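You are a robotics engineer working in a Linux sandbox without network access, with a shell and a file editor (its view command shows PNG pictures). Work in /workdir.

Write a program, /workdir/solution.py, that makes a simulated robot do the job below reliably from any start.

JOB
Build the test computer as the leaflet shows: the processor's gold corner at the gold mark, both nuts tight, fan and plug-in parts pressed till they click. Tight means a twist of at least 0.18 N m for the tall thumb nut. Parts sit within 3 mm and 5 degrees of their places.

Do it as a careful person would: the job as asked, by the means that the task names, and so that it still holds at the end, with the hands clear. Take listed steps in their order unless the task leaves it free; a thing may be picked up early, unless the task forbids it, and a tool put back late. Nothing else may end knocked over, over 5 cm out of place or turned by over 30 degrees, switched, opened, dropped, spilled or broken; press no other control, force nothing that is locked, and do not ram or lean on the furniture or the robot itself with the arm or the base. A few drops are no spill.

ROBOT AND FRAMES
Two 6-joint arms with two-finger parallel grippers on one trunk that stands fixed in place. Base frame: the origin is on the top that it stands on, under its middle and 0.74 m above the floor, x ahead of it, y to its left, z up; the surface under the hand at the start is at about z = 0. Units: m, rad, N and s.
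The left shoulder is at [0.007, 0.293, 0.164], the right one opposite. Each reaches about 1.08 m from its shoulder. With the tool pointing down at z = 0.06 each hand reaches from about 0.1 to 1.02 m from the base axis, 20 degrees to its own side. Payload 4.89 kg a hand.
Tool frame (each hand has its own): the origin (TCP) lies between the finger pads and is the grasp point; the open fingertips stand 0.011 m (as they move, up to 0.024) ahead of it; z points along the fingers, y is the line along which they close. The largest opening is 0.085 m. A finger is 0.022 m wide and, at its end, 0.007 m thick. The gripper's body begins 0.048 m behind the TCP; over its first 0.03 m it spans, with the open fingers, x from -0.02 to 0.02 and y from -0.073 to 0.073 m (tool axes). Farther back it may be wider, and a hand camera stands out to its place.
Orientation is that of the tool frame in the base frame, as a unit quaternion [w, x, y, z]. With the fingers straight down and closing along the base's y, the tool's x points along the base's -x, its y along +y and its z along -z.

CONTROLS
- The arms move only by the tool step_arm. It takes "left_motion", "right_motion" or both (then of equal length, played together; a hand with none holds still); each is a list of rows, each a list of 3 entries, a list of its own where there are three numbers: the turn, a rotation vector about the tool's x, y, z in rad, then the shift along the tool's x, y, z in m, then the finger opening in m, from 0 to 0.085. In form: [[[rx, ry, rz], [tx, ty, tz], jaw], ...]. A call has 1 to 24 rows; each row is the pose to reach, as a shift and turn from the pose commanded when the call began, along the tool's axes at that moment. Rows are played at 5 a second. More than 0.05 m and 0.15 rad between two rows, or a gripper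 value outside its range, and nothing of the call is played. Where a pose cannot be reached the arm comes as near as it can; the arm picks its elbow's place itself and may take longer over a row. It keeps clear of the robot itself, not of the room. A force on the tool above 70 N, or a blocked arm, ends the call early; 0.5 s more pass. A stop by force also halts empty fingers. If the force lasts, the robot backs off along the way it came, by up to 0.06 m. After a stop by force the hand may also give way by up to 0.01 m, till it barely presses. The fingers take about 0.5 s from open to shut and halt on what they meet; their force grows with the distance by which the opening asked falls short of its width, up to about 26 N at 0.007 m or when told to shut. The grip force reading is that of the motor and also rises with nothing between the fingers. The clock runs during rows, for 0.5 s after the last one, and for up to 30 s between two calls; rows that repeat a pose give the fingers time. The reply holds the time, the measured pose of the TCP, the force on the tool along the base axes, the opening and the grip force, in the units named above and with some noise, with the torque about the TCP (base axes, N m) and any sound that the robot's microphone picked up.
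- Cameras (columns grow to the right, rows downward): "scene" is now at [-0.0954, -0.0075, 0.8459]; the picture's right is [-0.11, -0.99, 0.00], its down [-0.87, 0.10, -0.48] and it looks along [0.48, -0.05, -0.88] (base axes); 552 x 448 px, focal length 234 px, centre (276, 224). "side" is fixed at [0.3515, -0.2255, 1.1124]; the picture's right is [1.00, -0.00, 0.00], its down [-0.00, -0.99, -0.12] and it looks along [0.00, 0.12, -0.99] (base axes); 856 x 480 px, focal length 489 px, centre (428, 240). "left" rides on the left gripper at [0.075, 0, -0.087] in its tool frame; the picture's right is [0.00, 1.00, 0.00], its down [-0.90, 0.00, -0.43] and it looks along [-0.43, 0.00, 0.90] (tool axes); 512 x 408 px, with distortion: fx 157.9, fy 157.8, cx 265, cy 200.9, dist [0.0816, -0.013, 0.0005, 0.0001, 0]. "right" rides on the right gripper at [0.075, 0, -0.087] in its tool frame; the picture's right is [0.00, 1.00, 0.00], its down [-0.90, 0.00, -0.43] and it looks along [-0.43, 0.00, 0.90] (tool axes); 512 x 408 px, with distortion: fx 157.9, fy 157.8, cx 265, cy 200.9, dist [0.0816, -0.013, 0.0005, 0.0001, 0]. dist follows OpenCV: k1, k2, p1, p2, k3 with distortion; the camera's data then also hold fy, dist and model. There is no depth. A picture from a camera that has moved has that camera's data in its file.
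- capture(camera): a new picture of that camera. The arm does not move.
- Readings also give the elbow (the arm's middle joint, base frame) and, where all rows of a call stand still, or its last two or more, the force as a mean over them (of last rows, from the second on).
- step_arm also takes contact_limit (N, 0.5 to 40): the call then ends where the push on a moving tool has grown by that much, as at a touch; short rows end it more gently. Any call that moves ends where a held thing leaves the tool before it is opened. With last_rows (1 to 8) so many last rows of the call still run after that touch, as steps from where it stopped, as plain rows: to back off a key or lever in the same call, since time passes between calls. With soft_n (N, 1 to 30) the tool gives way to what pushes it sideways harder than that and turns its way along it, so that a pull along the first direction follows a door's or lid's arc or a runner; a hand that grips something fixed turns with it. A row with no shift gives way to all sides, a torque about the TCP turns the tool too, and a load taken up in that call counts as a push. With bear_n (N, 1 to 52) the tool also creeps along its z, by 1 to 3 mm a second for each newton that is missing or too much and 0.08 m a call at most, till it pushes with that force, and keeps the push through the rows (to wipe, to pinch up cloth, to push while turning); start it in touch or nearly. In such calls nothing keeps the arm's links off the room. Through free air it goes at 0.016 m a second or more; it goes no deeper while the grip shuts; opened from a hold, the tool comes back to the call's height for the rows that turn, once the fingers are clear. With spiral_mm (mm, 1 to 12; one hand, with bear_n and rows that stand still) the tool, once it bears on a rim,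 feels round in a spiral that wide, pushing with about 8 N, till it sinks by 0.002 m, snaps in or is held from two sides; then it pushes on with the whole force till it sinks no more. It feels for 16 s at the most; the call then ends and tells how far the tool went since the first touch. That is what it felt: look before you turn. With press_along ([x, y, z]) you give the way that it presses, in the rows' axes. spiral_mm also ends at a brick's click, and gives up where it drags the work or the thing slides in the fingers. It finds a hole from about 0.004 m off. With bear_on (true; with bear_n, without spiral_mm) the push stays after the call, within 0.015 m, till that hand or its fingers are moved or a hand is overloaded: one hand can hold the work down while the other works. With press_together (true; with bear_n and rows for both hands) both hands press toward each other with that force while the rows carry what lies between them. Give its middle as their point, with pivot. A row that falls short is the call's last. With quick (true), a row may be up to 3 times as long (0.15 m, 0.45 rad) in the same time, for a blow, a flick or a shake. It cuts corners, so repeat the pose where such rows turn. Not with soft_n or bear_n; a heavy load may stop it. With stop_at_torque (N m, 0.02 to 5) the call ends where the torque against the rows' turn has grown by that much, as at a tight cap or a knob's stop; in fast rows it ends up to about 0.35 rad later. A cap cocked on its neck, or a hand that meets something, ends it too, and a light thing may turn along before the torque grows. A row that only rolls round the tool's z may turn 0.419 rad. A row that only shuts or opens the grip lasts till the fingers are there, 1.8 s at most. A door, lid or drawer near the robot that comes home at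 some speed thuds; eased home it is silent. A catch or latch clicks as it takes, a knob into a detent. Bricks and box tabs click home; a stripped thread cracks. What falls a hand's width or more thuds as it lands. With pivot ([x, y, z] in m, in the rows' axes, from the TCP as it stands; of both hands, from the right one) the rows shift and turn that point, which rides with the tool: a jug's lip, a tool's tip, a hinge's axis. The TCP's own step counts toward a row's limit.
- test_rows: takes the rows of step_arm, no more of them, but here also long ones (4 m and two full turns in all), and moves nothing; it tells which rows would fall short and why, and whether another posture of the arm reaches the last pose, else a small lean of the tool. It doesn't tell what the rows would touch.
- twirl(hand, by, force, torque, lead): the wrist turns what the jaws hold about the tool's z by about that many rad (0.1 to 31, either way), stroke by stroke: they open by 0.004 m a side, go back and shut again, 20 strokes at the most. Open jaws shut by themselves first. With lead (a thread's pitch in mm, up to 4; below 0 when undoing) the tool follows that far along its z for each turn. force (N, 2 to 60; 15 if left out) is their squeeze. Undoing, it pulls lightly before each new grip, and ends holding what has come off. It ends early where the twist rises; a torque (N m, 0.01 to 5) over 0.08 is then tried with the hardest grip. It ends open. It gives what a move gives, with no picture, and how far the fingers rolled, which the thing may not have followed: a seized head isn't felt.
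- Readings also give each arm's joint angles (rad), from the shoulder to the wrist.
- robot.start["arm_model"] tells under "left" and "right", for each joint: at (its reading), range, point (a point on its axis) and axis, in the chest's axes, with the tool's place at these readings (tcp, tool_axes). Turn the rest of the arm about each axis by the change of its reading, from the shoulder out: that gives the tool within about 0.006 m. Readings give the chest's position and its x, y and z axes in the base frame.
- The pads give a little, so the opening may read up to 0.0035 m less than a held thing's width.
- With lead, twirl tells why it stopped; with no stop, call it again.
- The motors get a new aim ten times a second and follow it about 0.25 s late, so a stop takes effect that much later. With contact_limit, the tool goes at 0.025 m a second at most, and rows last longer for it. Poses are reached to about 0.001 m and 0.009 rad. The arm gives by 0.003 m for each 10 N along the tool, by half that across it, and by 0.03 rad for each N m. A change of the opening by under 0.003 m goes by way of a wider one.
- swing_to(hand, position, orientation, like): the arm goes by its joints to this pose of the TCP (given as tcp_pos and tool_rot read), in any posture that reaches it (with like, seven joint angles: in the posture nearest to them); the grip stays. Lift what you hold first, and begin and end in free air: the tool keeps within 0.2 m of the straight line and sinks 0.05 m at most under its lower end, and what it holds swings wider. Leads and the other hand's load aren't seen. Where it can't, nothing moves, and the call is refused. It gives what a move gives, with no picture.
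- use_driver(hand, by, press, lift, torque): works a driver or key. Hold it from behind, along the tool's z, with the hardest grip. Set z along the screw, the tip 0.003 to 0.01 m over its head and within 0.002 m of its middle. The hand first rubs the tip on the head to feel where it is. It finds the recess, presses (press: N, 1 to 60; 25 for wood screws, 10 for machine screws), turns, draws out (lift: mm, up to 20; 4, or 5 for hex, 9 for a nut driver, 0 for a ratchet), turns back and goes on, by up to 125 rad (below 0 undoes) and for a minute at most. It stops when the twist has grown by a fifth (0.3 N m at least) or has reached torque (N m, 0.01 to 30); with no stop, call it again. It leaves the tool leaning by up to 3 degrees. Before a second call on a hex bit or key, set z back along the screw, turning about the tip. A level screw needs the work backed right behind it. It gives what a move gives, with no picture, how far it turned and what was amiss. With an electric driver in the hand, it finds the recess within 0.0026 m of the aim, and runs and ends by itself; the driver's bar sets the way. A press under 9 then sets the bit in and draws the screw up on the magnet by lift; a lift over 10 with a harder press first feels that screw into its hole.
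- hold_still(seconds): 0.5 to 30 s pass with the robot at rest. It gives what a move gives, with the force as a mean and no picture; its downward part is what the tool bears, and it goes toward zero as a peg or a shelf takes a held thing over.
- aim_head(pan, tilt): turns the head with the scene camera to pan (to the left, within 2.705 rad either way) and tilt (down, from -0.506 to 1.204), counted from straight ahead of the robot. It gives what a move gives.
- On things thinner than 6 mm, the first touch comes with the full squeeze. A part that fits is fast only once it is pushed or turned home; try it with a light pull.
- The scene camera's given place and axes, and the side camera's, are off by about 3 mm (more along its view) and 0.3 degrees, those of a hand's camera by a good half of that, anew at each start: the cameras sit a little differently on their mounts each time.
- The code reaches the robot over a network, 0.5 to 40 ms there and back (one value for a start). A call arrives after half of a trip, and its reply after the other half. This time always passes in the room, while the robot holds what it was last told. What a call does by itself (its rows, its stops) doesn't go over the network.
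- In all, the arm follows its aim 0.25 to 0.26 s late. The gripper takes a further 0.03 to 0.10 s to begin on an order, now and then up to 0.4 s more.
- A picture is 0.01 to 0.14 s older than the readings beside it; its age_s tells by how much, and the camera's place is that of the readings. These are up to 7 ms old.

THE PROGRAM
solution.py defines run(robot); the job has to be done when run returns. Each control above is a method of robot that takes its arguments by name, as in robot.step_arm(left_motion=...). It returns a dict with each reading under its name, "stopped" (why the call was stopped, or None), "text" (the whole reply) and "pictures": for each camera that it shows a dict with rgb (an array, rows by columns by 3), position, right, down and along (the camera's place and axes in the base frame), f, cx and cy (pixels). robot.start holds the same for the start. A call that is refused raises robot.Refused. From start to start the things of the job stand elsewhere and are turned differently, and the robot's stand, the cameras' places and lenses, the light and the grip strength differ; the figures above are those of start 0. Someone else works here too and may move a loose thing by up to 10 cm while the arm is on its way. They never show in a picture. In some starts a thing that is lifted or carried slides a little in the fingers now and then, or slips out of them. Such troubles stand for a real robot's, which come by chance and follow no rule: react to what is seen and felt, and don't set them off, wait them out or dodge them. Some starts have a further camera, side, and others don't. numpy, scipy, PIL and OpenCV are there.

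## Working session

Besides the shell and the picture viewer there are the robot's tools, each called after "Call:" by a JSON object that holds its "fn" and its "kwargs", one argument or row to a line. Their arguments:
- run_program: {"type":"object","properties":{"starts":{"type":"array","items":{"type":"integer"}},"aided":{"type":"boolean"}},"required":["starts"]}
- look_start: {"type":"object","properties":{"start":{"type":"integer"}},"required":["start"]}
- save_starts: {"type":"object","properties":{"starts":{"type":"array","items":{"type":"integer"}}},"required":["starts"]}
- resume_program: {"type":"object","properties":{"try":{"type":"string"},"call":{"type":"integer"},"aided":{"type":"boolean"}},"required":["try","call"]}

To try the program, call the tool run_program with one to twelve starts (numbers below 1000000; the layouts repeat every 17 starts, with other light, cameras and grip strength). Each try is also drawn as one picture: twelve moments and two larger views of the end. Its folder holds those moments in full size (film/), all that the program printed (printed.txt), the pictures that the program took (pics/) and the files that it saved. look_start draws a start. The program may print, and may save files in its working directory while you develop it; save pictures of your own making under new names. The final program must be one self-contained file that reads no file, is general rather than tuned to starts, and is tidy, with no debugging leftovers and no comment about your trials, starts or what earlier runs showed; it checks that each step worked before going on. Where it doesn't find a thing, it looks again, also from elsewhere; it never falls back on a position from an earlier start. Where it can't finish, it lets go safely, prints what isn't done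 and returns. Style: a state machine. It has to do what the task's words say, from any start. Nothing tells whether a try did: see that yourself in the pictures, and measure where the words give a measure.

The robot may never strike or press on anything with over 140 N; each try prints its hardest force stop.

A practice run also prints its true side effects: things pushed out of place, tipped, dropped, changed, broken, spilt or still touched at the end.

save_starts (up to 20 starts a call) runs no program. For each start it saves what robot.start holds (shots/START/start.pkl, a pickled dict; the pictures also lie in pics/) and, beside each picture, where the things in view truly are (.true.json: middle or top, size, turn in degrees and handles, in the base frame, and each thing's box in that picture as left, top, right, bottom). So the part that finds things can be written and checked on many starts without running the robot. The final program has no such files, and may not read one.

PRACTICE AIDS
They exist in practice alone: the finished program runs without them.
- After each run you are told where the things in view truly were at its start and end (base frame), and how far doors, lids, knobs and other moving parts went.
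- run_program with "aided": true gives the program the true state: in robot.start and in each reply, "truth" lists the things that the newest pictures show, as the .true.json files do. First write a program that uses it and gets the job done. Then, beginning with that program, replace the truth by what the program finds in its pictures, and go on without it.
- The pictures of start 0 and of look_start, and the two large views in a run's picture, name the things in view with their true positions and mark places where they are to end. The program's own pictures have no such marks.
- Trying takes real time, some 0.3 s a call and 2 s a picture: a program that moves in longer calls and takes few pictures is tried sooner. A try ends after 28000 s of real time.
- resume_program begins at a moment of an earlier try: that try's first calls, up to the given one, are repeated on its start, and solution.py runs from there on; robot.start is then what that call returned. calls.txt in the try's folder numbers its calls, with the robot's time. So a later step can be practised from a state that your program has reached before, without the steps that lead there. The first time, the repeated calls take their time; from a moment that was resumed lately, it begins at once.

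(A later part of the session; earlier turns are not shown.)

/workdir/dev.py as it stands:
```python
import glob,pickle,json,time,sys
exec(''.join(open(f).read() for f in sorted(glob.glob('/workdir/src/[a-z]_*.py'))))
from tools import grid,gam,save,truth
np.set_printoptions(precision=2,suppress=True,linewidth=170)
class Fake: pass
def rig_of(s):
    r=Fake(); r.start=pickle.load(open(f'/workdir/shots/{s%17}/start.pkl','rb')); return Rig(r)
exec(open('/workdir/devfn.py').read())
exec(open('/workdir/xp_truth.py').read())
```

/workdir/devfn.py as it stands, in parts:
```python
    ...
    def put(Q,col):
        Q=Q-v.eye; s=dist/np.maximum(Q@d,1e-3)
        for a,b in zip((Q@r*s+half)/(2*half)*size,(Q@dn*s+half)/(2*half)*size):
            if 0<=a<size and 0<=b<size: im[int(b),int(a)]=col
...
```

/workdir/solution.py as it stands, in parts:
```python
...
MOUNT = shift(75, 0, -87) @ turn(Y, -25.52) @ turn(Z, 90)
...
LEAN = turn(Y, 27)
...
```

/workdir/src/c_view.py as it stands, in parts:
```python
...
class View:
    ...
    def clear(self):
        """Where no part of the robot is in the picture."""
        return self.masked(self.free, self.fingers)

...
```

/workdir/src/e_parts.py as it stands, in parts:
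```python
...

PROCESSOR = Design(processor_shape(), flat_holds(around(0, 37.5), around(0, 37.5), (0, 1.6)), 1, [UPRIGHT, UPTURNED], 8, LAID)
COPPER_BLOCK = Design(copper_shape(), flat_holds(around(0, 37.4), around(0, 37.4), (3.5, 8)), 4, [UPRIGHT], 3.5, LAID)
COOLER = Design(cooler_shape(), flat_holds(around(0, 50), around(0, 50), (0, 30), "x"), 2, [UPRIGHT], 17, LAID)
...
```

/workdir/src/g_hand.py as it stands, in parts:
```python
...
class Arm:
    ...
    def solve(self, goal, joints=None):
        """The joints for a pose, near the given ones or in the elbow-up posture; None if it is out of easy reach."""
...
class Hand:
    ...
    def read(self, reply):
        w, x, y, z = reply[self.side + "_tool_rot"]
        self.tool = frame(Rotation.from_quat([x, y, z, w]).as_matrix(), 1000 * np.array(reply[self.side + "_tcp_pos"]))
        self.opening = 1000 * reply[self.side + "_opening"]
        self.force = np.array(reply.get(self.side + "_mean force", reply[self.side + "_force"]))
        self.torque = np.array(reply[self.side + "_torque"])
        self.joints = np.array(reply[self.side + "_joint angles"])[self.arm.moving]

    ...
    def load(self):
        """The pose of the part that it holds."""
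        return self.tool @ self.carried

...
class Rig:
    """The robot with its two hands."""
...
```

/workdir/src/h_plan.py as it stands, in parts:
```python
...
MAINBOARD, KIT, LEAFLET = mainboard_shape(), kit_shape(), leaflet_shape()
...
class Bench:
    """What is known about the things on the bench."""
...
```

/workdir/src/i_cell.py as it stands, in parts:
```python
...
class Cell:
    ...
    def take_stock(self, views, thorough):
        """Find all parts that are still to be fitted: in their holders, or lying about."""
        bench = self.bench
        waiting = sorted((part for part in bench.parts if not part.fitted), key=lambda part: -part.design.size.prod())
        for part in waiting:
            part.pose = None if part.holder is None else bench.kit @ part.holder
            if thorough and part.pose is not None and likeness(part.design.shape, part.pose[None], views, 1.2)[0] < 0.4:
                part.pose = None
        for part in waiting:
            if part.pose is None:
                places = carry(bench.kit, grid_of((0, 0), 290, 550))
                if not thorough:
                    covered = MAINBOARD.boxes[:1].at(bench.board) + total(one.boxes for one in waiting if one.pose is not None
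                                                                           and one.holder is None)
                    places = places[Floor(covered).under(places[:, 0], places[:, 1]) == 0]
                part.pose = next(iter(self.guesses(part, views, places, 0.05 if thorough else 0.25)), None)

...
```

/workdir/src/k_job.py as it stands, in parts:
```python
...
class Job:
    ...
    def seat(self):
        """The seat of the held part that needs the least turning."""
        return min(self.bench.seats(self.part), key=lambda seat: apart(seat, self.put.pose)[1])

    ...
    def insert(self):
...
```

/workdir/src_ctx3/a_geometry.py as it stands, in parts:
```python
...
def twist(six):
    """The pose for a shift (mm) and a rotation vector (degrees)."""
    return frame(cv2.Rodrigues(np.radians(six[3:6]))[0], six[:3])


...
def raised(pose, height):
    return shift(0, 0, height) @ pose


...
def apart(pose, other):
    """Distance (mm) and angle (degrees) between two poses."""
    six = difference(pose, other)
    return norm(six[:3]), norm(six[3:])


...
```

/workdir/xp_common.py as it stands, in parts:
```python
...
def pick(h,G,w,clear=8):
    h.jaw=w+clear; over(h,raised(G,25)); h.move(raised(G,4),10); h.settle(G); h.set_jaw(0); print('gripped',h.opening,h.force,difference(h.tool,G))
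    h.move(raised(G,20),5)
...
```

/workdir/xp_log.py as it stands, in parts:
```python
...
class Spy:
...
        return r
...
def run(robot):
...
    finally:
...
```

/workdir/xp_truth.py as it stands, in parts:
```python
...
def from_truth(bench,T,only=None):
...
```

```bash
    """A pose of the tool at which it can leave its load, in a way that it may rest, with nothing else near."""
    design, things = hand.part.design, bench.things()
    floor, places = Floor(things), carry(bench.kit, grid_of((20, 200 * hand.sign), 240, 300))[::7]
    reach = max(design.size) / 2 + 25
    heights = np.array([floor.under(places[:, 0] + x, places[:, 1] + y) for x in spread(-reach, reach, 8) for y in spread(-reach, reach, 8)])
    level = (np.ptp(heights, axis=0) < 1) & (heights[0] < 10)
    places = sorted(places[level] + heights[0, level, None] * Z, key=lambda place: norm(place - hand.home[:3, 3]))
    rests = [turn(Z, yaw) @ rest @ spin for rest in design.rests for spin in design.turns for yaw in range(0, 360, 45)]
    for rest in sorted(rests, key=lambda rest: (rest @ inverse(hand.carried))[2, 2])[:16]:
        low = design.shape.boxes.at(rest).bounds()[0][:, 2].min()
        for place in places[:200:10]:
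            tool = shift(*place - carry(rest, design.middle) * (1, 1, 0) - low * Z) @ rest @ inverse(hand.carried)
            joints = hand.arm.solve(tool)
            if joints is not None and clearance(hand, joints, hand.gripper().at(shift(0, 0, -15)), things + hand.other.home_body) > 8:
                return tool
    raise Trouble("there is no clear spot for it")


def hands_clear(''')
sub('src/e_parts.py','''        self.fastening, self.rolls = fastening, rolls
''','''        self.fastening, self.rolls = fastening, rolls
        self.entered = 1.8 if fastening == LAID else 7 if fastening == SCREWED else 0.75 * min(lead, 7)
''')
EOF
cat > xp_log.py <<'EOF'


# ======== development logging (not part of the program) ========
import pickle,time,traceback,os
cv2.setNumThreads(1)
np.set_printoptions(precision=1,suppress=True,linewidth=200)
LOG=[]; TAG=['']; OUT=open('detail.txt','w',buffering=1); T0=time.time()
def say(*a): print(*a,file=OUT)
STD=('time_s','_tcp_pos','_tool_rot','_force','_torque','_opening','_joint','_elbow','joints allow','chest ','head pan','mean force')
_call=Rig.call
def call(self,control,**a):
    r=_call(self,control,**a); self.last=r
    h=self.left if ('left_motion' in a or a.get('hand')=='left') else self.right
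    extra=[l[:110] for l in r['text'].split('\n') if l and not any(k in l.split(':')[0] for k in STD)]
    self.n=getattr(self,'n',0)+1; j=getattr(self,'job',None); off=''
    if j and h.part and j.put and TAG[0].split()[0] in('insert','push_home','screw','release'): off=difference(h.load,j.seat())
    if extra or TAG[0].split()[0] in('insert','push_home','screw','release','thumb','grasp','hand_over') or max(abs(h.force))>4:
        say('     #%d'%self.n,h.side[0],'t%.0f'%r['time_s'],h.tool[:3,3],off,'F',h.force,'T',h.torque.round(2).tolist(),'o%.1f'%h.opening,extra or '')
    return r
Rig.call=call
_View=View.__init__
def _vinit(self,picture,hand,tool,arms):
    _View(self,picture,hand,tool,arms); rig=hand.rig; rig.n=getattr(rig,'n',0)+1
    b=rig.job.bench
    LOG.append(dict(tag=TAG[0],n=rig.n,side=hand.side,picture={k:v for k,v in picture.items() if k!='truth'},tool=tool,hands={h.side:dict(tool=h.tool,opening=h.opening,joints=h.joints,mount=h.mount,part=h.part and h.part.name,carried=h.carried) for h in rig.hands},
      truth=getattr(rig,'truth',None),bench=dict(kit=b.kit,board=b.board,leaflet=b.leaflet,poses=[p.pose for p in b.parts],fitted=[p.fitted for p in b.parts])))
View.__init__=_vinit
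class Spy:
    def __init__(self,robot): self.r=robot
    def __getattr__(self,k): return getattr(self.r,k)
    def capture(self,**a):
        r=self.r.capture(**a); self.rig.truth=r.get('truth'); return r
def near_truth(rig,middle,r=15):
    T=[t for t in getattr(rig,'truth',None) or [] if norm(np.array(t['centre'])*1e3-middle)<r and 'kitting' not in t['name']]
    return [(t['name'][-6:],(middle-np.array(t['centre'])*1e3).round(1).tolist(),t['yaw'],t['tilt']) for t in sorted(T,key=lambda t:norm(np.array(t['centre'])*1e3-middle))[:1]]
def wrap(cls,name,after=None,before=None):
    f=getattr(cls,name)
    def g(self,*a,**k):
        s=before and before(self,*a,**k); r=f(self,*a,**k)
        if after: after(self,r,s,*a,**k)
        return r
    g.__name__=name; setattr(cls,name,g)
def desc(w):
    if w is None: return '-'
    g=w.grip; return '%s w%.0f o%.0f c%.1f+%.1f tip%s z%s y%s'%(w.hand.side[0],g.width,w.opening,g.cost,w.cost,carry(g.pose,[0,0,tip_depth(g.width)]).round(0),g.pose[:3,2].round(1),g.pose[:3,1].round(1))
def enter(name):
    def before(self):
        TAG[0]=name+' '+(self.part.name if self.part else ''); say(TAG[0],'#%d t%.0f real%.0f'%(getattr(self.rig,'n',0),getattr(self.rig,'last',{'time_s':0})['time_s'],time.time()-T0))
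    return before
for n_,f_ in list(vars(Job).items()):
    if callable(f_) and n_ not in('__init__','run','begin_afresh','check_hold','seat','height','look_with_both','ease') and f_.__code__.co_argcount==1: wrap(Job,n_,before=enter(n_))
wrap(Job,'plan',lambda s,r,_: say('   ',desc(s.pick),'->',desc(s.put),'' if s.meeting is None else 'PASS'))
wrap(Cell,'calibrate',lambda s,r,_,*a: say('    cal %.2f'%r,untwist(s.bench.board).round(2).tolist(),[untwist(inverse(MOUNT)@h.mount).round(2).tolist() for h in s.hands]))
wrap(Cell,'take_stock',lambda s,r,_,*a,**k: [say('    stock',p.name,None if p.pose is None else p.middle) for p in s.bench.parts if not p.fitted and (p.holder is None or k['thorough'])])
wrap(Cell,'measure',lambda s,r,_,p,T,V: say('    measure',p.name,'%.2f'%r[0],difference(r[1],T),['%.2f'%likeness(p.design.shape,r[1][None],[v])[0] for v in V],'tilt %.0f'%np.degrees(np.arccos(np.clip(r[1][2,2],-1,1))),near_truth(s.rig,carry(r[1],p.design.middle))))
def _load(s,r,old,h,V):
    say('    load',r,difference(h.carried,old),['%.2f'%likeness(h.part.design.shape,(V[0].tool@h.carried)[None],[v])[0] for v in V],near_truth(s.rig,carry(V[0].tool@h.carried,h.part.design.middle)))
wrap(Cell,'measure_load',_load,lambda s,h,V:h.carried)
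wrap(Cell,'measure_board',lambda s,r,old,V: say('    board',difference(s.bench.board,old).round(2)[[0,1,5]].tolist(),difference(s.bench.board,s.bench.kit).round(2)[[0,1,5]].tolist()),lambda s,V:s.bench.board)
_print=print
def print(*a,**k):
    if 'file' not in k: _print('!!',*a,file=OUT)
    _print(*a,**k)
def run(robot):
    spy=Spy(robot); job=Job(spy); spy.rig=job.rig; job.rig.job=job
    try: job.run()
    finally:
        pickle.dump(dict(log=LOG,start={k:v for k,v in robot.start.items() if k!='pictures'},mounts={h.side:h.mount for h in job.cell.hands},board=job.bench.board),open('log.pkl','wb'))
EOF
cat > r4.py <<'EOF'
# stock-taking, recognition and planning on the logged views
from dev import *
for s in map(int,sys.argv[1:]):
    V,rig,d=load(f'006_start{s}'); c=Cell.__new__(Cell); c.rig=rig; c.hands=rig.hands; true=bench_of(V[3]); b=c.bench=Bench(); b.kit=b.board=true.kit@shift(1,-1,0)
    for h in rig.hands: h.mount=MOUNT
    t=time.time(); c.find_leaflet(V[:2]); a=c.calibrate([v for v in V if v.tag=='board'],[v for v in V if v.tag in('first','survey')])
    print(s,'cal %.2f'%a,difference(b.board,true.kit),'%.0fs'%(time.time()-t)); t=time.time()
    c.take_stock([v for v in V if v.tag in('board','survey')],False)
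    print('  ',[(p.name[:5],None if p.pose is None else round(min(norm(p.middle-q.middle) for q in true.parts if q.design is p.design))) for p in b.parts if p.holder is None],'%.0fs'%(time.time()-t))
    print('  ',['%.2f'%likeness(p.design.shape,p.pose[None],[v for v in V if v.tag in('survey')],1.2)[0] for p in b.parts if p.holder is not None])
    d['mounts']={h.side:h.mount for h in rig.hands}; d['board']=b.board; pickle.dump(d,open(f'runs/006_start{s}/log.pkl','wb'))
EOF
export OMP_NUM_THREADS=1 OPENBLAS_NUM_THREADS=1; python3 r4.py 0 2 5 6 7 > /tmp/a.txt 2>&1 & python3 r4.py 10 11 13 14 15 > /tmp/b.txt 2>&1; wait; cat /tmp/a.txt /tmp/b.txt
```

```text
0 cal 0.78 [ 0.14 -0.15 -0.   -0.    0.    0.03] 13s
   [('coole', 1), ('nut 1', 1), ('nut 2', 0), ('fan', 1), ('netwo', 3), ('buzze', 1), ('batte', 1)] 26s
   ['1.20', '1.08', '0.51', '0.51', '0.73', '0.56', '0.67']
2 cal 0.76 [ 0.02  0.04 -0.   -0.   -0.   -0.03] 10s
   [('coole', 7), ('nut 1', 0), ('nut 2', 1), ('fan', 1), ('netwo', 3), ('buzze', 1), ('batte', 1)] 23s
   ['1.14', '1.15', '0.68', '0.59', '0.76', '0.53', '0.70']
5 cal 0.77 [ 0.19  0.05  0.    0.   -0.   -0.04] 11s
   [('coole', 1), ('nut 1', 1), ('nut 2', 0), ('fan', 1), ('netwo', 3), ('buzze', 0), ('batte', 1)] 16s
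   ['1.12', '1.20', '0.62', '0.63', '0.71', '0.62', '0.65']
6 cal 0.68 [ 0.17 -0.05 -0.   -0.01 -0.    0.01] 9s
   [('coole', 1), ('nut 1', 1), ('nut 2', 1), ('fan', 0), ('netwo', 4), ('buzze', 1), ('batte', 2)] 22s
   ['1.18', '1.18', '0.59', '0.51', '0.74', '0.56', '0.62']
7 cal 0.76 [ 0.15 -0.03  0.   -0.   -0.   -0.03] 12s
   [('coole', 2), ('nut 1', 0), ('nut 2', 1), ('fan', 1), ('netwo', 3), ('buzze', 1), ('batte', 1)] 29s
   ['1.19', '1.16', '0.62', '0.46', '0.66', '0.52', '0.65']
10 cal 0.74 [ 0.03 -0.05  0.   -0.01 -0.   -0.02] 14s
   [('coole', 0), ('nut 1', 1), ('nut 2', 1), ('fan', 2), ('netwo', 3), ('buzze', 1), ('batte', 1)] 28s
   ['1.20', '1.14', '0.68', '0.53', '0.72', '0.54', '0.63']
11 cal 0.77 [ 0.09  0.02 -0.    0.01 -0.01  0.06] 12s
   [('coole', 1), ('nut 1', 1), ('nut 2', 0), ('fan', 1), ('netwo', 3), ('buzze', 8), ('batte', 2)] 22s
   ['1.14', '1.14', '0.60', '0.57', '0.73', '0.65', '0.73']
13 cal 0.80 [ 0.09 -0.07  0.    0.   -0.    0.02] 10s
   [('coole', 1), ('nut 1', 1), ('nut 2', 1), ('fan', 1), ('netwo', 3), ('buzze', 5), ('batte', 1)] 20s
   ['1.17', '1.22', '0.68', '0.49', '0.68', '0.61', '0.59']
14 cal 0.69 [ 0.19 -0.09  0.    0.   -0.    0.04] 9s
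   [('coole', 1), ('nut 1', 0), ('nut 2', 0), ('fan', 0), ('netwo', 2), ('buzze', 1), ('batte', 1)] 21s
   ['1.15', '1.23', '0.60', '0.58', '0.68', '0.55', '0.61']
15 cal 0.78 [-0.01 -0.05  0.   -0.   -0.    0.01] 15s
   [('coole', 1), ('nut 1', 0), ('nut 2', 1), ('fan', 1), ('netwo', 2), ('buzze', 0), ('batte', 1)] 28s
   ['1.15', '0.93', '0.58', '0.47', '0.66', '0.63', '0.75']
```

```bash
cd /workdir && sed -i 's/views, 1.2)\[0\] < 0.4:/views, 1.2)[0] < 0.3:/' src/i_cell.py && cat > fake.py <<'EOF'
"""kinematic dry run of the state machine, perception replaced by the truth"""
import os,sys
os.makedirs('/tmp/f%d'%os.getpid(),exist_ok=True)
sys.path.insert(0,'/workdir'); exec(open('/workdir/dev.py').read())
TR=pickle.load(open('/workdir/truths.pkl','rb')); CLOSE=pickle.load(open('/workdir/close.pkl','rb'))
class Robot:
    class Refused(Exception): pass
    def __init__(s,n):
        s.start=pickle.load(open(f'/workdir/shots/{n%17}/start.pkl','rb')); s.r={k:v for k,v in s.start.items() if k!='pictures'}; s.g=Rig(s); s.r['text']=''
        s.b=Bench(); from_truth(s.b,TR[n%17])
        for p in s.b.parts:
            if (n,p.name) in CLOSE: p.pose=CLOSE[n,p.name]
    def step_arm(s,**a):
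        j=JOB[0]; s.r['heard']=None; s.r['stopped']=None
        for h in s.g.hands:
            rows=a.get(h.side+'_motion'); H=getattr(j.rig,h.side)
            if not rows: continue
            assert len(rows)<=24; A=h.aim; prev=A; s.r[h.side+'_force']=[0,0,0]
            for r,t,jaw in rows:
                P=A@twist(np.r_[np.array(t)*1e3,np.degrees(r)]); d,an=apart(P,prev); assert d<=50 and (an<=8.59 or d<.01 and an<24),(d,an); prev=P
                q=h.arm.solve(P,h.joints)
                if q is None: print('IK?',TAG[0])
                else: h.joints=q
            if H.part and TAG[0].split()[0] in('insert','push_home'):
                z=(P@H.carried)[2,3]-j.seat()[2,3]
                if z<0:
                    P=raised(P,-z); s.r[h.side+'_force']=[0,0,8]; s.r['heard']='snap'; s.r['stopped']='touch' if 'contact_limit' in a else None
            w=(H.grip if H.part else j.pick.grip if TAG[0].startswith('grasp') else j.put.grip).width if jaw==0 else 0
            h.aim=P; x,y,z,w_=Rotation.from_matrix(P[:3,:3]).as_quat(); s.r[h.side+'_tcp_pos']=P[:3,3]/1e3; s.r[h.side+'_tool_rot']=[w_,x,y,z]; s.r[h.side+'_opening']=jaw or w/1e3
            s.r[h.side+'_joint angles']=np.insert(h.joints,2,0); s.r['time_s']+=.5+.2*len(rows)
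        return dict(s.r)
    def twirl(s,**a): return dict(s.r,stopped='the twist at the wrist rose to the torque asked for')
    def capture(s,camera):
        h=getattr(s.g,camera); P=h.aim@MOUNT; p=dict(s.start['pictures'][camera]); p['position']=P[:3,3]/1e3; p['right'],p['down'],p['along']=P[:3,:3].T
        return dict(pictures={camera:p})
JOB=[None]
os.chdir('/tmp/f%d'%os.getpid()); exec(open('/workdir/xp_log.py').read())
def likeness(shape,poses,*a): return np.ones(len(poses))
def fit(shape,pose,*a,**k): return pose,.8
def climb(shape,crowds,*a,**k): return [(1,crowds[0][0])]
def adjust(s,l,slack,*a): return np.zeros(len(slack)),.8
def search(design,*a): return [(1,p.pose) for p in R.b.parts if p.design is design]
def best_of(shape,*a): return 1,(R.b.kit if shape is MAINBOARD else R.b.leaflet@LEAN)
wrap(Job,'__init__',lambda s,*a: JOB.__setitem__(0,s))
for n in map(int,sys.argv[1:]):
    OUT=open(f'/tmp/fake{n}.txt','w',buffering=1); R=Robot(n); t=time.time(); LOG.clear(); run(R); print(n,'sim %.0f'%R.r['time_s'],'pics',len(LOG),'cpu %.0f'%(time.time()-t))
EOF
export OMP_NUM_THREADS=1 OPENBLAS_NUM_THREADS=1; timeout 550 python3 fake.py 0 2 5 6 7 > /tmp/a.txt 2>&1 & timeout 550 python3 fake.py 10 11 13 14 15 > /tmp/b.txt 2>&1; wait; cat /tmp/a.txt /tmp/b.txt; grep -v "^     #" /tmp/fake0.txt | grep -A1 "^plan" | grep -v "^--"
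```

```text
cooler: there is no room to take it
cooler: there is no room to take it
cooler: there is no room to take it
cooler: there is no room to take it
cooler: there is no room to take it
cooler: there is no room to take it
cooler: there is no room to take it
cooler: there is no room to take it
cooler: there is no room to take it
cooler: there is no room to take it
cooler: there is no room to take it
Not done: cooler, nut 1, nut 2, fan, memory module 1, memory module 2, memory module 3, memory module 4, network card, buzzer, battery, disk drive
10 sim 111 pics 50 cpu 19
network card: no free way for the right hand
network card: no free way for the right hand
network card: no free way for the right hand
network card: no free way for the right hand
network card: no free way for the right hand
network card: no free way for the right hand
network card: no free way for the right hand
network card: no free way for the right hand
network card: no free way for the right hand
network card: no free way for the right hand
network card: no free way for the right hand
network card: no free way for the right hand
Not done: network card, buzzer, battery, disk drive
11 sim 413 pics 71 cpu 21
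The test computer is built.
13 sim 564 pics 92 cpu 28
buzzer: there is no room to take it
buzzer: there is no room to take it
buzzer: there is no room to take it
buzzer: there is no room to take it
buzzer: there is no room to take it
buzzer: there is no room to take it
buzzer: there is no room to take it
buzzer: there is no room to take it
buzzer: there is no room to take it
buzzer: there is no room to take it
buzzer: there is no room to take it
Not done: buzzer, battery, disk drive
14 sim 477 pics 100 cpu 30
buzzer: no free way for the right hand
buzzer: no free way for the right hand
buzzer: no free way for the right hand
buzzer: no free way for the right hand
buzzer: no free way for the right hand
buzzer: no free way for the right hand
buzzer: no free way for the right hand
buzzer: no free way for the right hand
buzzer: no free way for the right hand
buzzer: no free way for the right hand
buzzer: no free way for the right hand
Not done: buzzer, battery, disk drive
15 sim 472 pics 77 cpu 33
plan processor #43 t45 real1
    l w38 o54 c6.9+2.1 tip[ 0.  0. -4.] z[ 0.  0. -1.] y[0. 1. 0.] -> l w38 o54 c6.9+5.5 tip[ 0.  0. -4.] z[ 0.  0. -1.] y[0. 1. 0.] 
plan copper block #64 t66 real3
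    l w37 o53 c4.6+1.8 tip[ 0.  0. -1.] z[ 0.  0. -1.] y[0. 1. 0.] -> l w37 o53 c4.6+4.8 tip[ 0.  0. -1.] z[ 0.  0. -1.] y[0. 1. 0.] 
plan cooler #86 t89 real5
    r w50 o66 c1.5+2.2 tip[0. 0. 6.] z[ 0.  0. -1.] y[1. 0. 0.] -> r w50 o66 c1.5+2.3 tip[0. 0. 6.] z[ 0.  0. -1.] y[1. 0. 0.] 
plan nut 1 #108 t115 real6
    l w25 o41 c4.4+2.2 tip[ 0.  0. 26.] z[ 0.  0. -1.] y[0. 1. 0.] -> l w25 o41 c4.4+2.6 tip[ 0.  0. 26.] z[ 0.  0. -1.] y[0. 1. 0.] 
plan nut 2 #157 t190 real9
    l w25 o41 c4.4+2.0 tip[-0.  0. 26.] z[-0.  0. -1.] y[-0.9 -0.5  0. ] -> l w25 o41 c4.4+2.9 tip[-0.  0. 26.] z[-0.  0. -1.] y[-0.9 -0.5  0. ] 
plan fan #206 t271 real12
    l w50 o66 c4.8+2.8 tip[-0. -0.  9.] z[ 0.  0. -1.] y[-1.  0.  0.] -> l w50 o66 c4.8+2.8 tip[-0. -0.  9.] z[ 0.  0. -1.] y[-1.  0.  0.] 
plan memory module 1 #229 t300 real14
    r w6 o22 c3.0+1.7 tip[-0.  0. 21.] z[ 0.  0. -1.] y[0. 1. 0.] -> r w6 o22 c3.0+1.9 tip[-0.  0. 21.] z[ 0.  0. -1.] y[0. 1. 0.] 
plan memory module 2 #251 t320 real15
    r w6 o22 c5.2+1.6 tip[-0.  0. 27.] z[ 0.  0. -1.] y[0. 1. 0.] -> r w6 o16 c5.2+4.0 tip[-0.  0. 27.] z[ 0.  0. -1.] y[0. 1. 0.] 
plan memory module 3 #277 t343 real16
    r w6 o22 c5.2+1.9 tip[-0.  0. 27.] z[ 0.  0. -1.] y[0. 1. 0.] -> r w6 o16 c5.2+3.9 tip[-0.  0. 27.] z[ 0.  0. -1.] y[0. 1. 0.] 
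plan memory module 4 #303 t367 real17
    r w6 o22 c5.2+2.1 tip[-0.  0. 27.] z[ 0.  0. -1.] y[0. 1. 0.] -> r w6 o16 c5.2+3.8 tip[-0.  0. 27.] z[ 0.  0. -1.] y[0. 1. 0.] 
plan network card #329 t394 real19
    r w45 o61 c11.4+4.3 tip[ -3. -33.  30.] z[-0.9 -0.3  0. ] y[-0.  0. -1.] -> l w2 o18 c14.2+2.6 tip[ 0. 20. 50.] z[ 0.  0. -1.] y[1. 0. 0.] PASS
plan buzzer #370 t451 real21
    l w17 o33 c8.3+3.0 tip[ 5. -1.  4.] z[ 1.  -0.3 -0. ] y[ 0.3  1.  -0. ] -> r w17 o33 c6.6+2.1 tip[-0. -0. 16.] z[ 0.  0. -1.] y[-1.   0.3  0. ] PASS
plan battery #413 t508 real25
    r w18 o34 c5.0+2.4 tip[-0. -0. 15.] z[ 0.  0. -1.] y[1. 0. 0.] -> r w18 o34 c5.0+2.7 tip[-0. -0. 15.] z[ 0.  0. -1.] y[1. 0. 0.] 
plan disk drive #439 t538 real27
    l w12 o28 c3.0+1.5 tip[-0.  0. 76.] z[ 0.  0. -1.] y[0. 1. 0.] -> l w12 o28 c3.0+2.4 tip[-0.  0. 76.] z[ 0.  0. -1.] y[0. 1. 0.] 
```

```bash
cd /workdir && sed -i 's/1, \[UPRIGHT, UPTURNED\], 8, LAID)/1, [UPRIGHT, UPTURNED], 12, LAID)/; s/4, \[UPRIGHT\], 3.5, LAID)/4, [UPRIGHT], 5, LAID)/' src/e_parts.py && cat > mk.sh <<'EOF'
cd /workdir; cat src/[a-z]_*.py xp_log.py "$@" > solution.py; python3 -c "compile(open('/workdir/solution.py').read(),'s','exec')"
EOF
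sh mk.sh; cat /tmp/a.txt; grep -v "^     #" /tmp/fake11.txt | grep -B6 -m2 '!!'; grep -v "^     #" /tmp/fake15.txt | grep -B6 -m2 '!!'
```

```text
plan network card #332 t401 real36
    r w45 o55 c11.4+4.9 tip[ -3. -33.  30.] z[-0.9 -0.3  0. ] y[0. 0. 1.] -> l w2 o18 c14.2+2.2 tip[ 0. 20. 50.] z[ 0.  0. -1.] y[1. 0. 0.] PASS
approach network card #332 t401 real37
    measure network card 1.00 [0. 0. 0. 0. 0. 0.] ['1.00', '1.00', '1.00'] tilt 90 []
grasp network card #334 t404 real37
hand_over network card #343 t413 real37
!! network card: no free way for the right hand
recover network card #343 t413 real37
regrip network card #343 t413 real37
hand_over network card #343 t413 real38
!! network card: no free way for the right hand
plan buzzer #367 t436 real117
    l w17 o33 c8.3+3.0 tip[5. 0. 4.] z[1. 0. 0.] y[-0. -1.  0.] -> r w17 o33 c6.6+2.4 tip[-0. -0. 16.] z[ 0.  0. -1.] y[-1.   0.3  0. ] PASS
approach buzzer #367 t436 real121
    measure buzzer 1.00 [0. 0. 0. 0. 0. 0.] ['1.00', '1.00', '1.00'] tilt 91 []
grasp buzzer #369 t438 real121
hand_over buzzer #377 t446 real121
!! buzzer: no free way for the right hand
recover buzzer #378 t450 real121
regrip buzzer #378 t450 real121
hand_over buzzer #378 t450 real122
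!! buzzer: no free way for the right hand
```

Call:
{"fn": "run_program", "kwargs": {
  "starts": [0,5,7,13],
  "aided": true
}}

```text
start 0: the program ran to its end; ended at 322 s after 198 calls; force stops 0; side effects: none; picture: runs/007_start0/film.png
truly, at the start (base frame, m): salvaged processor middle [0.265, 0.105, 0.02], turned -90.0 degrees; copper block middle [0.265, 0.175, 0.022], turned -90.0 degrees; finned cooler middle [0.176, -0.074, 0.019], turned -108.0 degrees; backup battery middle [0.356, -0.438, 0.019], turned -13.0 degrees; tall thumb nut middle [0.386, 0.081, 0.027], turned -56.0 degrees; tall thumb nut middle [0.467, 0.146, 0.027], turned 148.0 degrees; cooling fan middle [0.367, 0.185, 0.021], turned -54.0 degrees; memory module middle [0.315, -0.314, 0.025], turned -90.0 degrees; memory module middle [0.315, -0.274, 0.025], turned -90.0 degrees; memory module middle [0.315, -0.354, 0.025], turned -90.0 degrees; memory module middle [0.315, -0.394, 0.025], turned -90.0 degrees; network card middle [0.573, -0.411, 0.006], turned 25.0 degrees; buzzer middle [0.182, 0.061, 0.008], turned 117.0 degrees; disk drive middle [0.45, 0.24, 0.058], turned -90.0 degrees; leaflet middle [0.65, -0.057, 0.133], turned -91.0 degrees; computer kitting board middle [0.375, -0.085, 0.016], turned -90.0 degrees
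truly, at the end (base frame, m): salvaged processor middle [0.439, 0.178, 0.01], turned -59.0 degrees; copper block middle [0.265, 0.175, 0.022], turned -90.0 degrees; finned cooler middle [0.176, -0.074, 0.019], turned -108.0 degrees; backup battery middle [0.356, -0.438, 0.019], turned -13.0 degrees; tall thumb nut middle [0.386, 0.081, 0.027], turned -56.0 degrees; tall thumb nut middle [0.467, 0.146, 0.027], turned 148.0 degrees; cooling fan middle [0.344, 0.203, 0.016], turned -17.0 degrees; memory module middle [0.315, -0.314, 0.025], turned -90.0 degrees; memory module middle [0.315, -0.274, 0.025], turned -90.0 degrees; memory module middle [0.315, -0.354, 0.025], turned -90.0 degrees; memory module middle [0.315, -0.394, 0.025], turned -90.0 degrees; network card middle [0.573, -0.411, 0.006], turned 25.0 degrees; buzzer middle [0.182, 0.061, 0.008], turned 117.0 degrees; disk drive middle [0.45, 0.24, 0.058], turned -90.0 degrees; scrap tray middle [0.245, 0.595, 0.013], turned -92.0 degrees; red thumb nut middle [0.375, 0.672, 0.083], turned -90.0 degrees
processor: it does not go in
processor: the left hand was stopped on its way
processor: it is no longer as it was
processor: it is not where it seemed to be
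processor: it is no longer as it was
processor: it is no longer as it was
processor: it is no longer as it was
processor: it is no longer as it was
processor: it is no longer as it was
processor: it is no longer as it was
processor: it is no longer as it was
Not done: processor, copper block, cooler, nut 1, nut 2, fan, memory module 1, memory module 2, memory module 3, memory module 4, network card, buzzer, battery, disk drive

start 5: the program ran to its end; ended at 196 s after 143 calls; force stops 0; side effects: none; picture: runs/007_start5/film.png
truly, at the start (base frame, m): salvaged processor middle [0.165, 0.155, 0.02], turned -90.0 degrees; copper block middle [0.165, 0.225, 0.022], turned -90.0 degrees; finned cooler middle [0.362, 0.37, 0.024], turned -94.0 degrees; backup battery middle [0.468, -0.322, 0.011], turned 146.0 degrees; tall thumb nut middle [0.401, 0.084, 0.027], turned 164.0 degrees; tall thumb nut middle [0.436, 0.269, 0.019], turned -92.0 degrees; cooling fan middle [0.266, 0.337, 0.02], turned 162.0 degrees; memory module middle [0.215, -0.264, 0.025], turned -90.0 degrees; memory module middle [0.215, -0.224, 0.025], turned -90.0 degrees; memory module middle [0.215, -0.304, 0.025], turned -90.0 degrees; memory module middle [0.215, -0.344, 0.025], turned -90.0 degrees; network card middle [0.305, -0.446, 0.008], turned -97.0 degrees; buzzer middle [0.187, 0.32, 0.017], turned -109.0 degrees; disk drive middle [0.35, 0.29, 0.058], turned -90.0 degrees; leaflet middle [0.549, -0.037, 0.133], turned -88.0 degrees; computer kitting board middle [0.275, -0.035, 0.016], turned -90.0 degrees
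truly, at the end (base frame, m): salvaged processor middle [0.447, 0.41, 0.002], turned 180.0 degrees; copper block middle [0.165, 0.225, 0.022], turned -90.0 degrees; finned cooler middle [0.362, 0.37, 0.024], turned -94.0 degrees; backup battery middle [0.468, -0.322, 0.011], turned 146.0 degrees; tall thumb nut middle [0.401, 0.084, 0.027], turned 164.0 degrees; tall thumb nut middle [0.436, 0.269, 0.019], turned -92.0 degrees; cooling fan middle [0.266, 0.337, 0.02], turned 162.0 degrees; memory module middle [0.215, -0.264, 0.025], turned -90.0 degrees; memory module middle [0.215, -0.224, 0.025], turned -90.0 degrees; memory module middle [0.215, -0.304, 0.025], turned -90.0 degrees; memory module middle [0.215, -0.344, 0.025], turned -90.0 degrees; network card middle [0.305, -0.446, 0.008], turned -97.0 degrees; buzzer middle [0.187, 0.32, 0.017], turned -109.0 degrees; disk drive middle [0.35, 0.29, 0.058], turned -90.0 degrees; red thumb nut middle [0.275, 0.722, 0.083], turned -90.0 degrees; computer kitting board middle [0.275, -0.035, 0.016], turned -90.0 degrees
processor: it does not go in
processor: there is no room to take it
processor: there is no room to take it
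processor: there is no room to take it
processor: there is no room to take it
processor: there is no room to take it
processor: there is no room to take it
processor: there is no room to take it
processor: there is no room to take it
processor: there is no room to take it
processor: there is no room to take it
Not done: processor, copper block, cooler, nut 1, nut 2, fan, memory module 1, memory module 2, memory module 3, memory module 4, network card, buzzer, battery, disk drive

start 7: the program ran to its end; ended at 188 s after 136 calls; force stops 0; side effects: none; picture: runs/007_start7/film.png
truly, at the start (base frame, m): salvaged processor middle [0.265, 0.105, 0.02], turned -90.0 degrees; copper block middle [0.265, 0.175, 0.022], turned -90.0 degrees; finned cooler middle [0.165, 0.202, 0.019], turned 2.0 degrees; backup battery middle [0.544, -0.239, 0.011], turned -91.0 degrees; tall thumb nut middle [0.476, 0.075, 0.027], turned 38.0 degrees; tall thumb nut middle [0.517, 0.182, 0.027], turned -177.0 degrees; cooling fan middle [0.322, 0.313, 0.013], turned 135.0 degrees; memory module middle [0.315, -0.314, 0.025], turned -90.0 degrees; memory module middle [0.315, -0.274, 0.025], turned -90.0 degrees; memory module middle [0.315, -0.354, 0.025], turned -90.0 degrees; memory module middle [0.315, -0.394, 0.025], turned -90.0 degrees; network card middle [0.22, -0.076, 0.012], turned -88.0 degrees; buzzer middle [0.204, 0.278, 0.008], turned 147.0 degrees; disk drive middle [0.45, 0.24, 0.058], turned -90.0 degrees; leaflet middle [0.676, -0.152, 0.133], turned -90.0 degrees; computer kitting board middle [0.375, -0.085, 0.016], turned -90.0 degrees
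truly, at the end (base frame, m): salvaged processor middle [0.382, 0.391, 0.002], turned -90.0 degrees; copper block middle [0.265, 0.175, 0.022], turned -90.0 degrees; finned cooler middle [0.165, 0.202, 0.019], turned 2.0 degrees; backup battery middle [0.544, -0.239, 0.011], turned -91.0 degrees; tall thumb nut middle [0.476, 0.075, 0.027], turned 38.0 degrees; tall thumb nut middle [0.517, 0.182, 0.027], turned -178.0 degrees; cooling fan middle [0.322, 0.313, 0.013], turned 135.0 degrees; memory module middle [0.315, -0.314, 0.025], turned -90.0 degrees; memory module middle [0.315, -0.274, 0.025], turned -90.0 degrees; memory module middle [0.315, -0.354, 0.025], turned -90.0 degrees; memory module middle [0.315, -0.394, 0.025], turned -90.0 degrees; network card middle [0.22, -0.076, 0.012], turned -88.0 degrees; buzzer middle [0.204, 0.278, 0.008], turned 147.0 degrees; disk drive middle [0.45, 0.24, 0.058], turned -90.0 degrees; scrap tray middle [0.245, 0.595, 0.013], turned -92.0 degrees; red thumb nut middle [0.375, 0.672, 0.083], turned -90.0 degrees
processor: it does not go in
processor: there is no room to take it
processor: there is no room to take it
processor: there is no room to take it
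processor: there is no room to take it
processor: there is no room to take it
processor: there is no room to take it
processor: there is no room to take it
processor: there is no room to take it
processor: there is no room to take it
processor: there is no room to take it
Not done: processor, copper block, cooler, nut 1, nut 2, fan, memory module 1, memory module 2, memory module 3, memory module 4, network card, buzzer, battery, disk drive

start 13: the program ran to its end; ended at 141 s after 99 calls; force stops 0; side effects: pc processor is still touched; picture: runs/007_start13/film.png
truly, at the start (base frame, m): salvaged processor middle [0.265, 0.105, 0.02], turned -90.0 degrees; copper block middle [0.265, 0.175, 0.022], turned -90.0 degrees; finned cooler middle [0.208, 0.306, 0.024], turned -9.0 degrees; backup battery middle [0.498, -0.174, 0.019], turned 96.0 degrees; tall thumb nut middle [0.367, 0.129, 0.027], turned -157.0 degrees; tall thumb nut middle [0.374, 0.19, 0.027], turned -55.0 degrees; cooling fan middle [0.345, 0.341, 0.008], turned 8.0 degrees; memory module middle [0.315, -0.314, 0.025], turned -90.0 degrees; memory module middle [0.315, -0.274, 0.025], turned -90.0 degrees; memory module middle [0.315, -0.354, 0.025], turned -90.0 degrees; memory module middle [0.315, -0.394, 0.025], turned -90.0 degrees; network card middle [0.529, -0.076, 0.007], turned 78.0 degrees; buzzer middle [0.552, 0.153, 0.009], turned 146.0 degrees; disk drive middle [0.45, 0.24, 0.058], turned -90.0 degrees; leaflet middle [0.676, -0.106, 0.133], turned -89.0 degrees; computer kitting board middle [0.375, -0.085, 0.016], turned -90.0 degrees
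truly, at the end (base frame, m): salvaged processor middle [0.366, -0.057, 0.049], turned -90.0 degrees; copper block middle [0.265, 0.175, 0.022], turned -90.0 degrees; finned cooler middle [0.208, 0.306, 0.024], turned -9.0 degrees; backup battery middle [0.498, -0.174, 0.019], turned 96.0 degrees; tall thumb nut middle [0.368, 0.129, 0.027], turned -157.0 degrees; tall thumb nut middle [0.374, 0.19, 0.027], turned -55.0 degrees; cooling fan middle [0.345, 0.341, 0.008], turned 8.0 degrees; memory module middle [0.315, -0.314, 0.025], turned -90.0 degrees; memory module middle [0.315, -0.274, 0.025], turned -90.0 degrees; memory module middle [0.315, -0.354, 0.025], turned -90.0 degrees; memory module middle [0.315, -0.394, 0.025], turned -90.0 degrees; network card middle [0.529, -0.076, 0.007], turned 78.0 degrees; buzzer middle [0.552, 0.153, 0.009], turned 146.0 degrees; disk drive middle [0.45, 0.24, 0.058], turned -90.0 degrees; computer test bed middle [0.33, -0.085, 0.031], turned -90.0 degrees; computer kitting board middle [0.375, -0.085, 0.016], turned -90.0 degrees
processor: it does not go in
processor: there is no clear spot for it
processor: there is no clear spot for it
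processor: there is no clear spot for it
processor: there is no clear spot for it
processor: there is no clear spot for it
processor: there is no clear spot for it
processor: there is no clear spot for it
processor: there is no clear spot for it
processor: there is no clear spot for it
processor: there is no clear spot for it
processor: there is no clear spot for it
Not done: processor, copper block, cooler, nut 1, nut 2, fan, memory module 1, memory module 2, memory module 3, memory module 4, network card, buzzer, battery, disk drive
```

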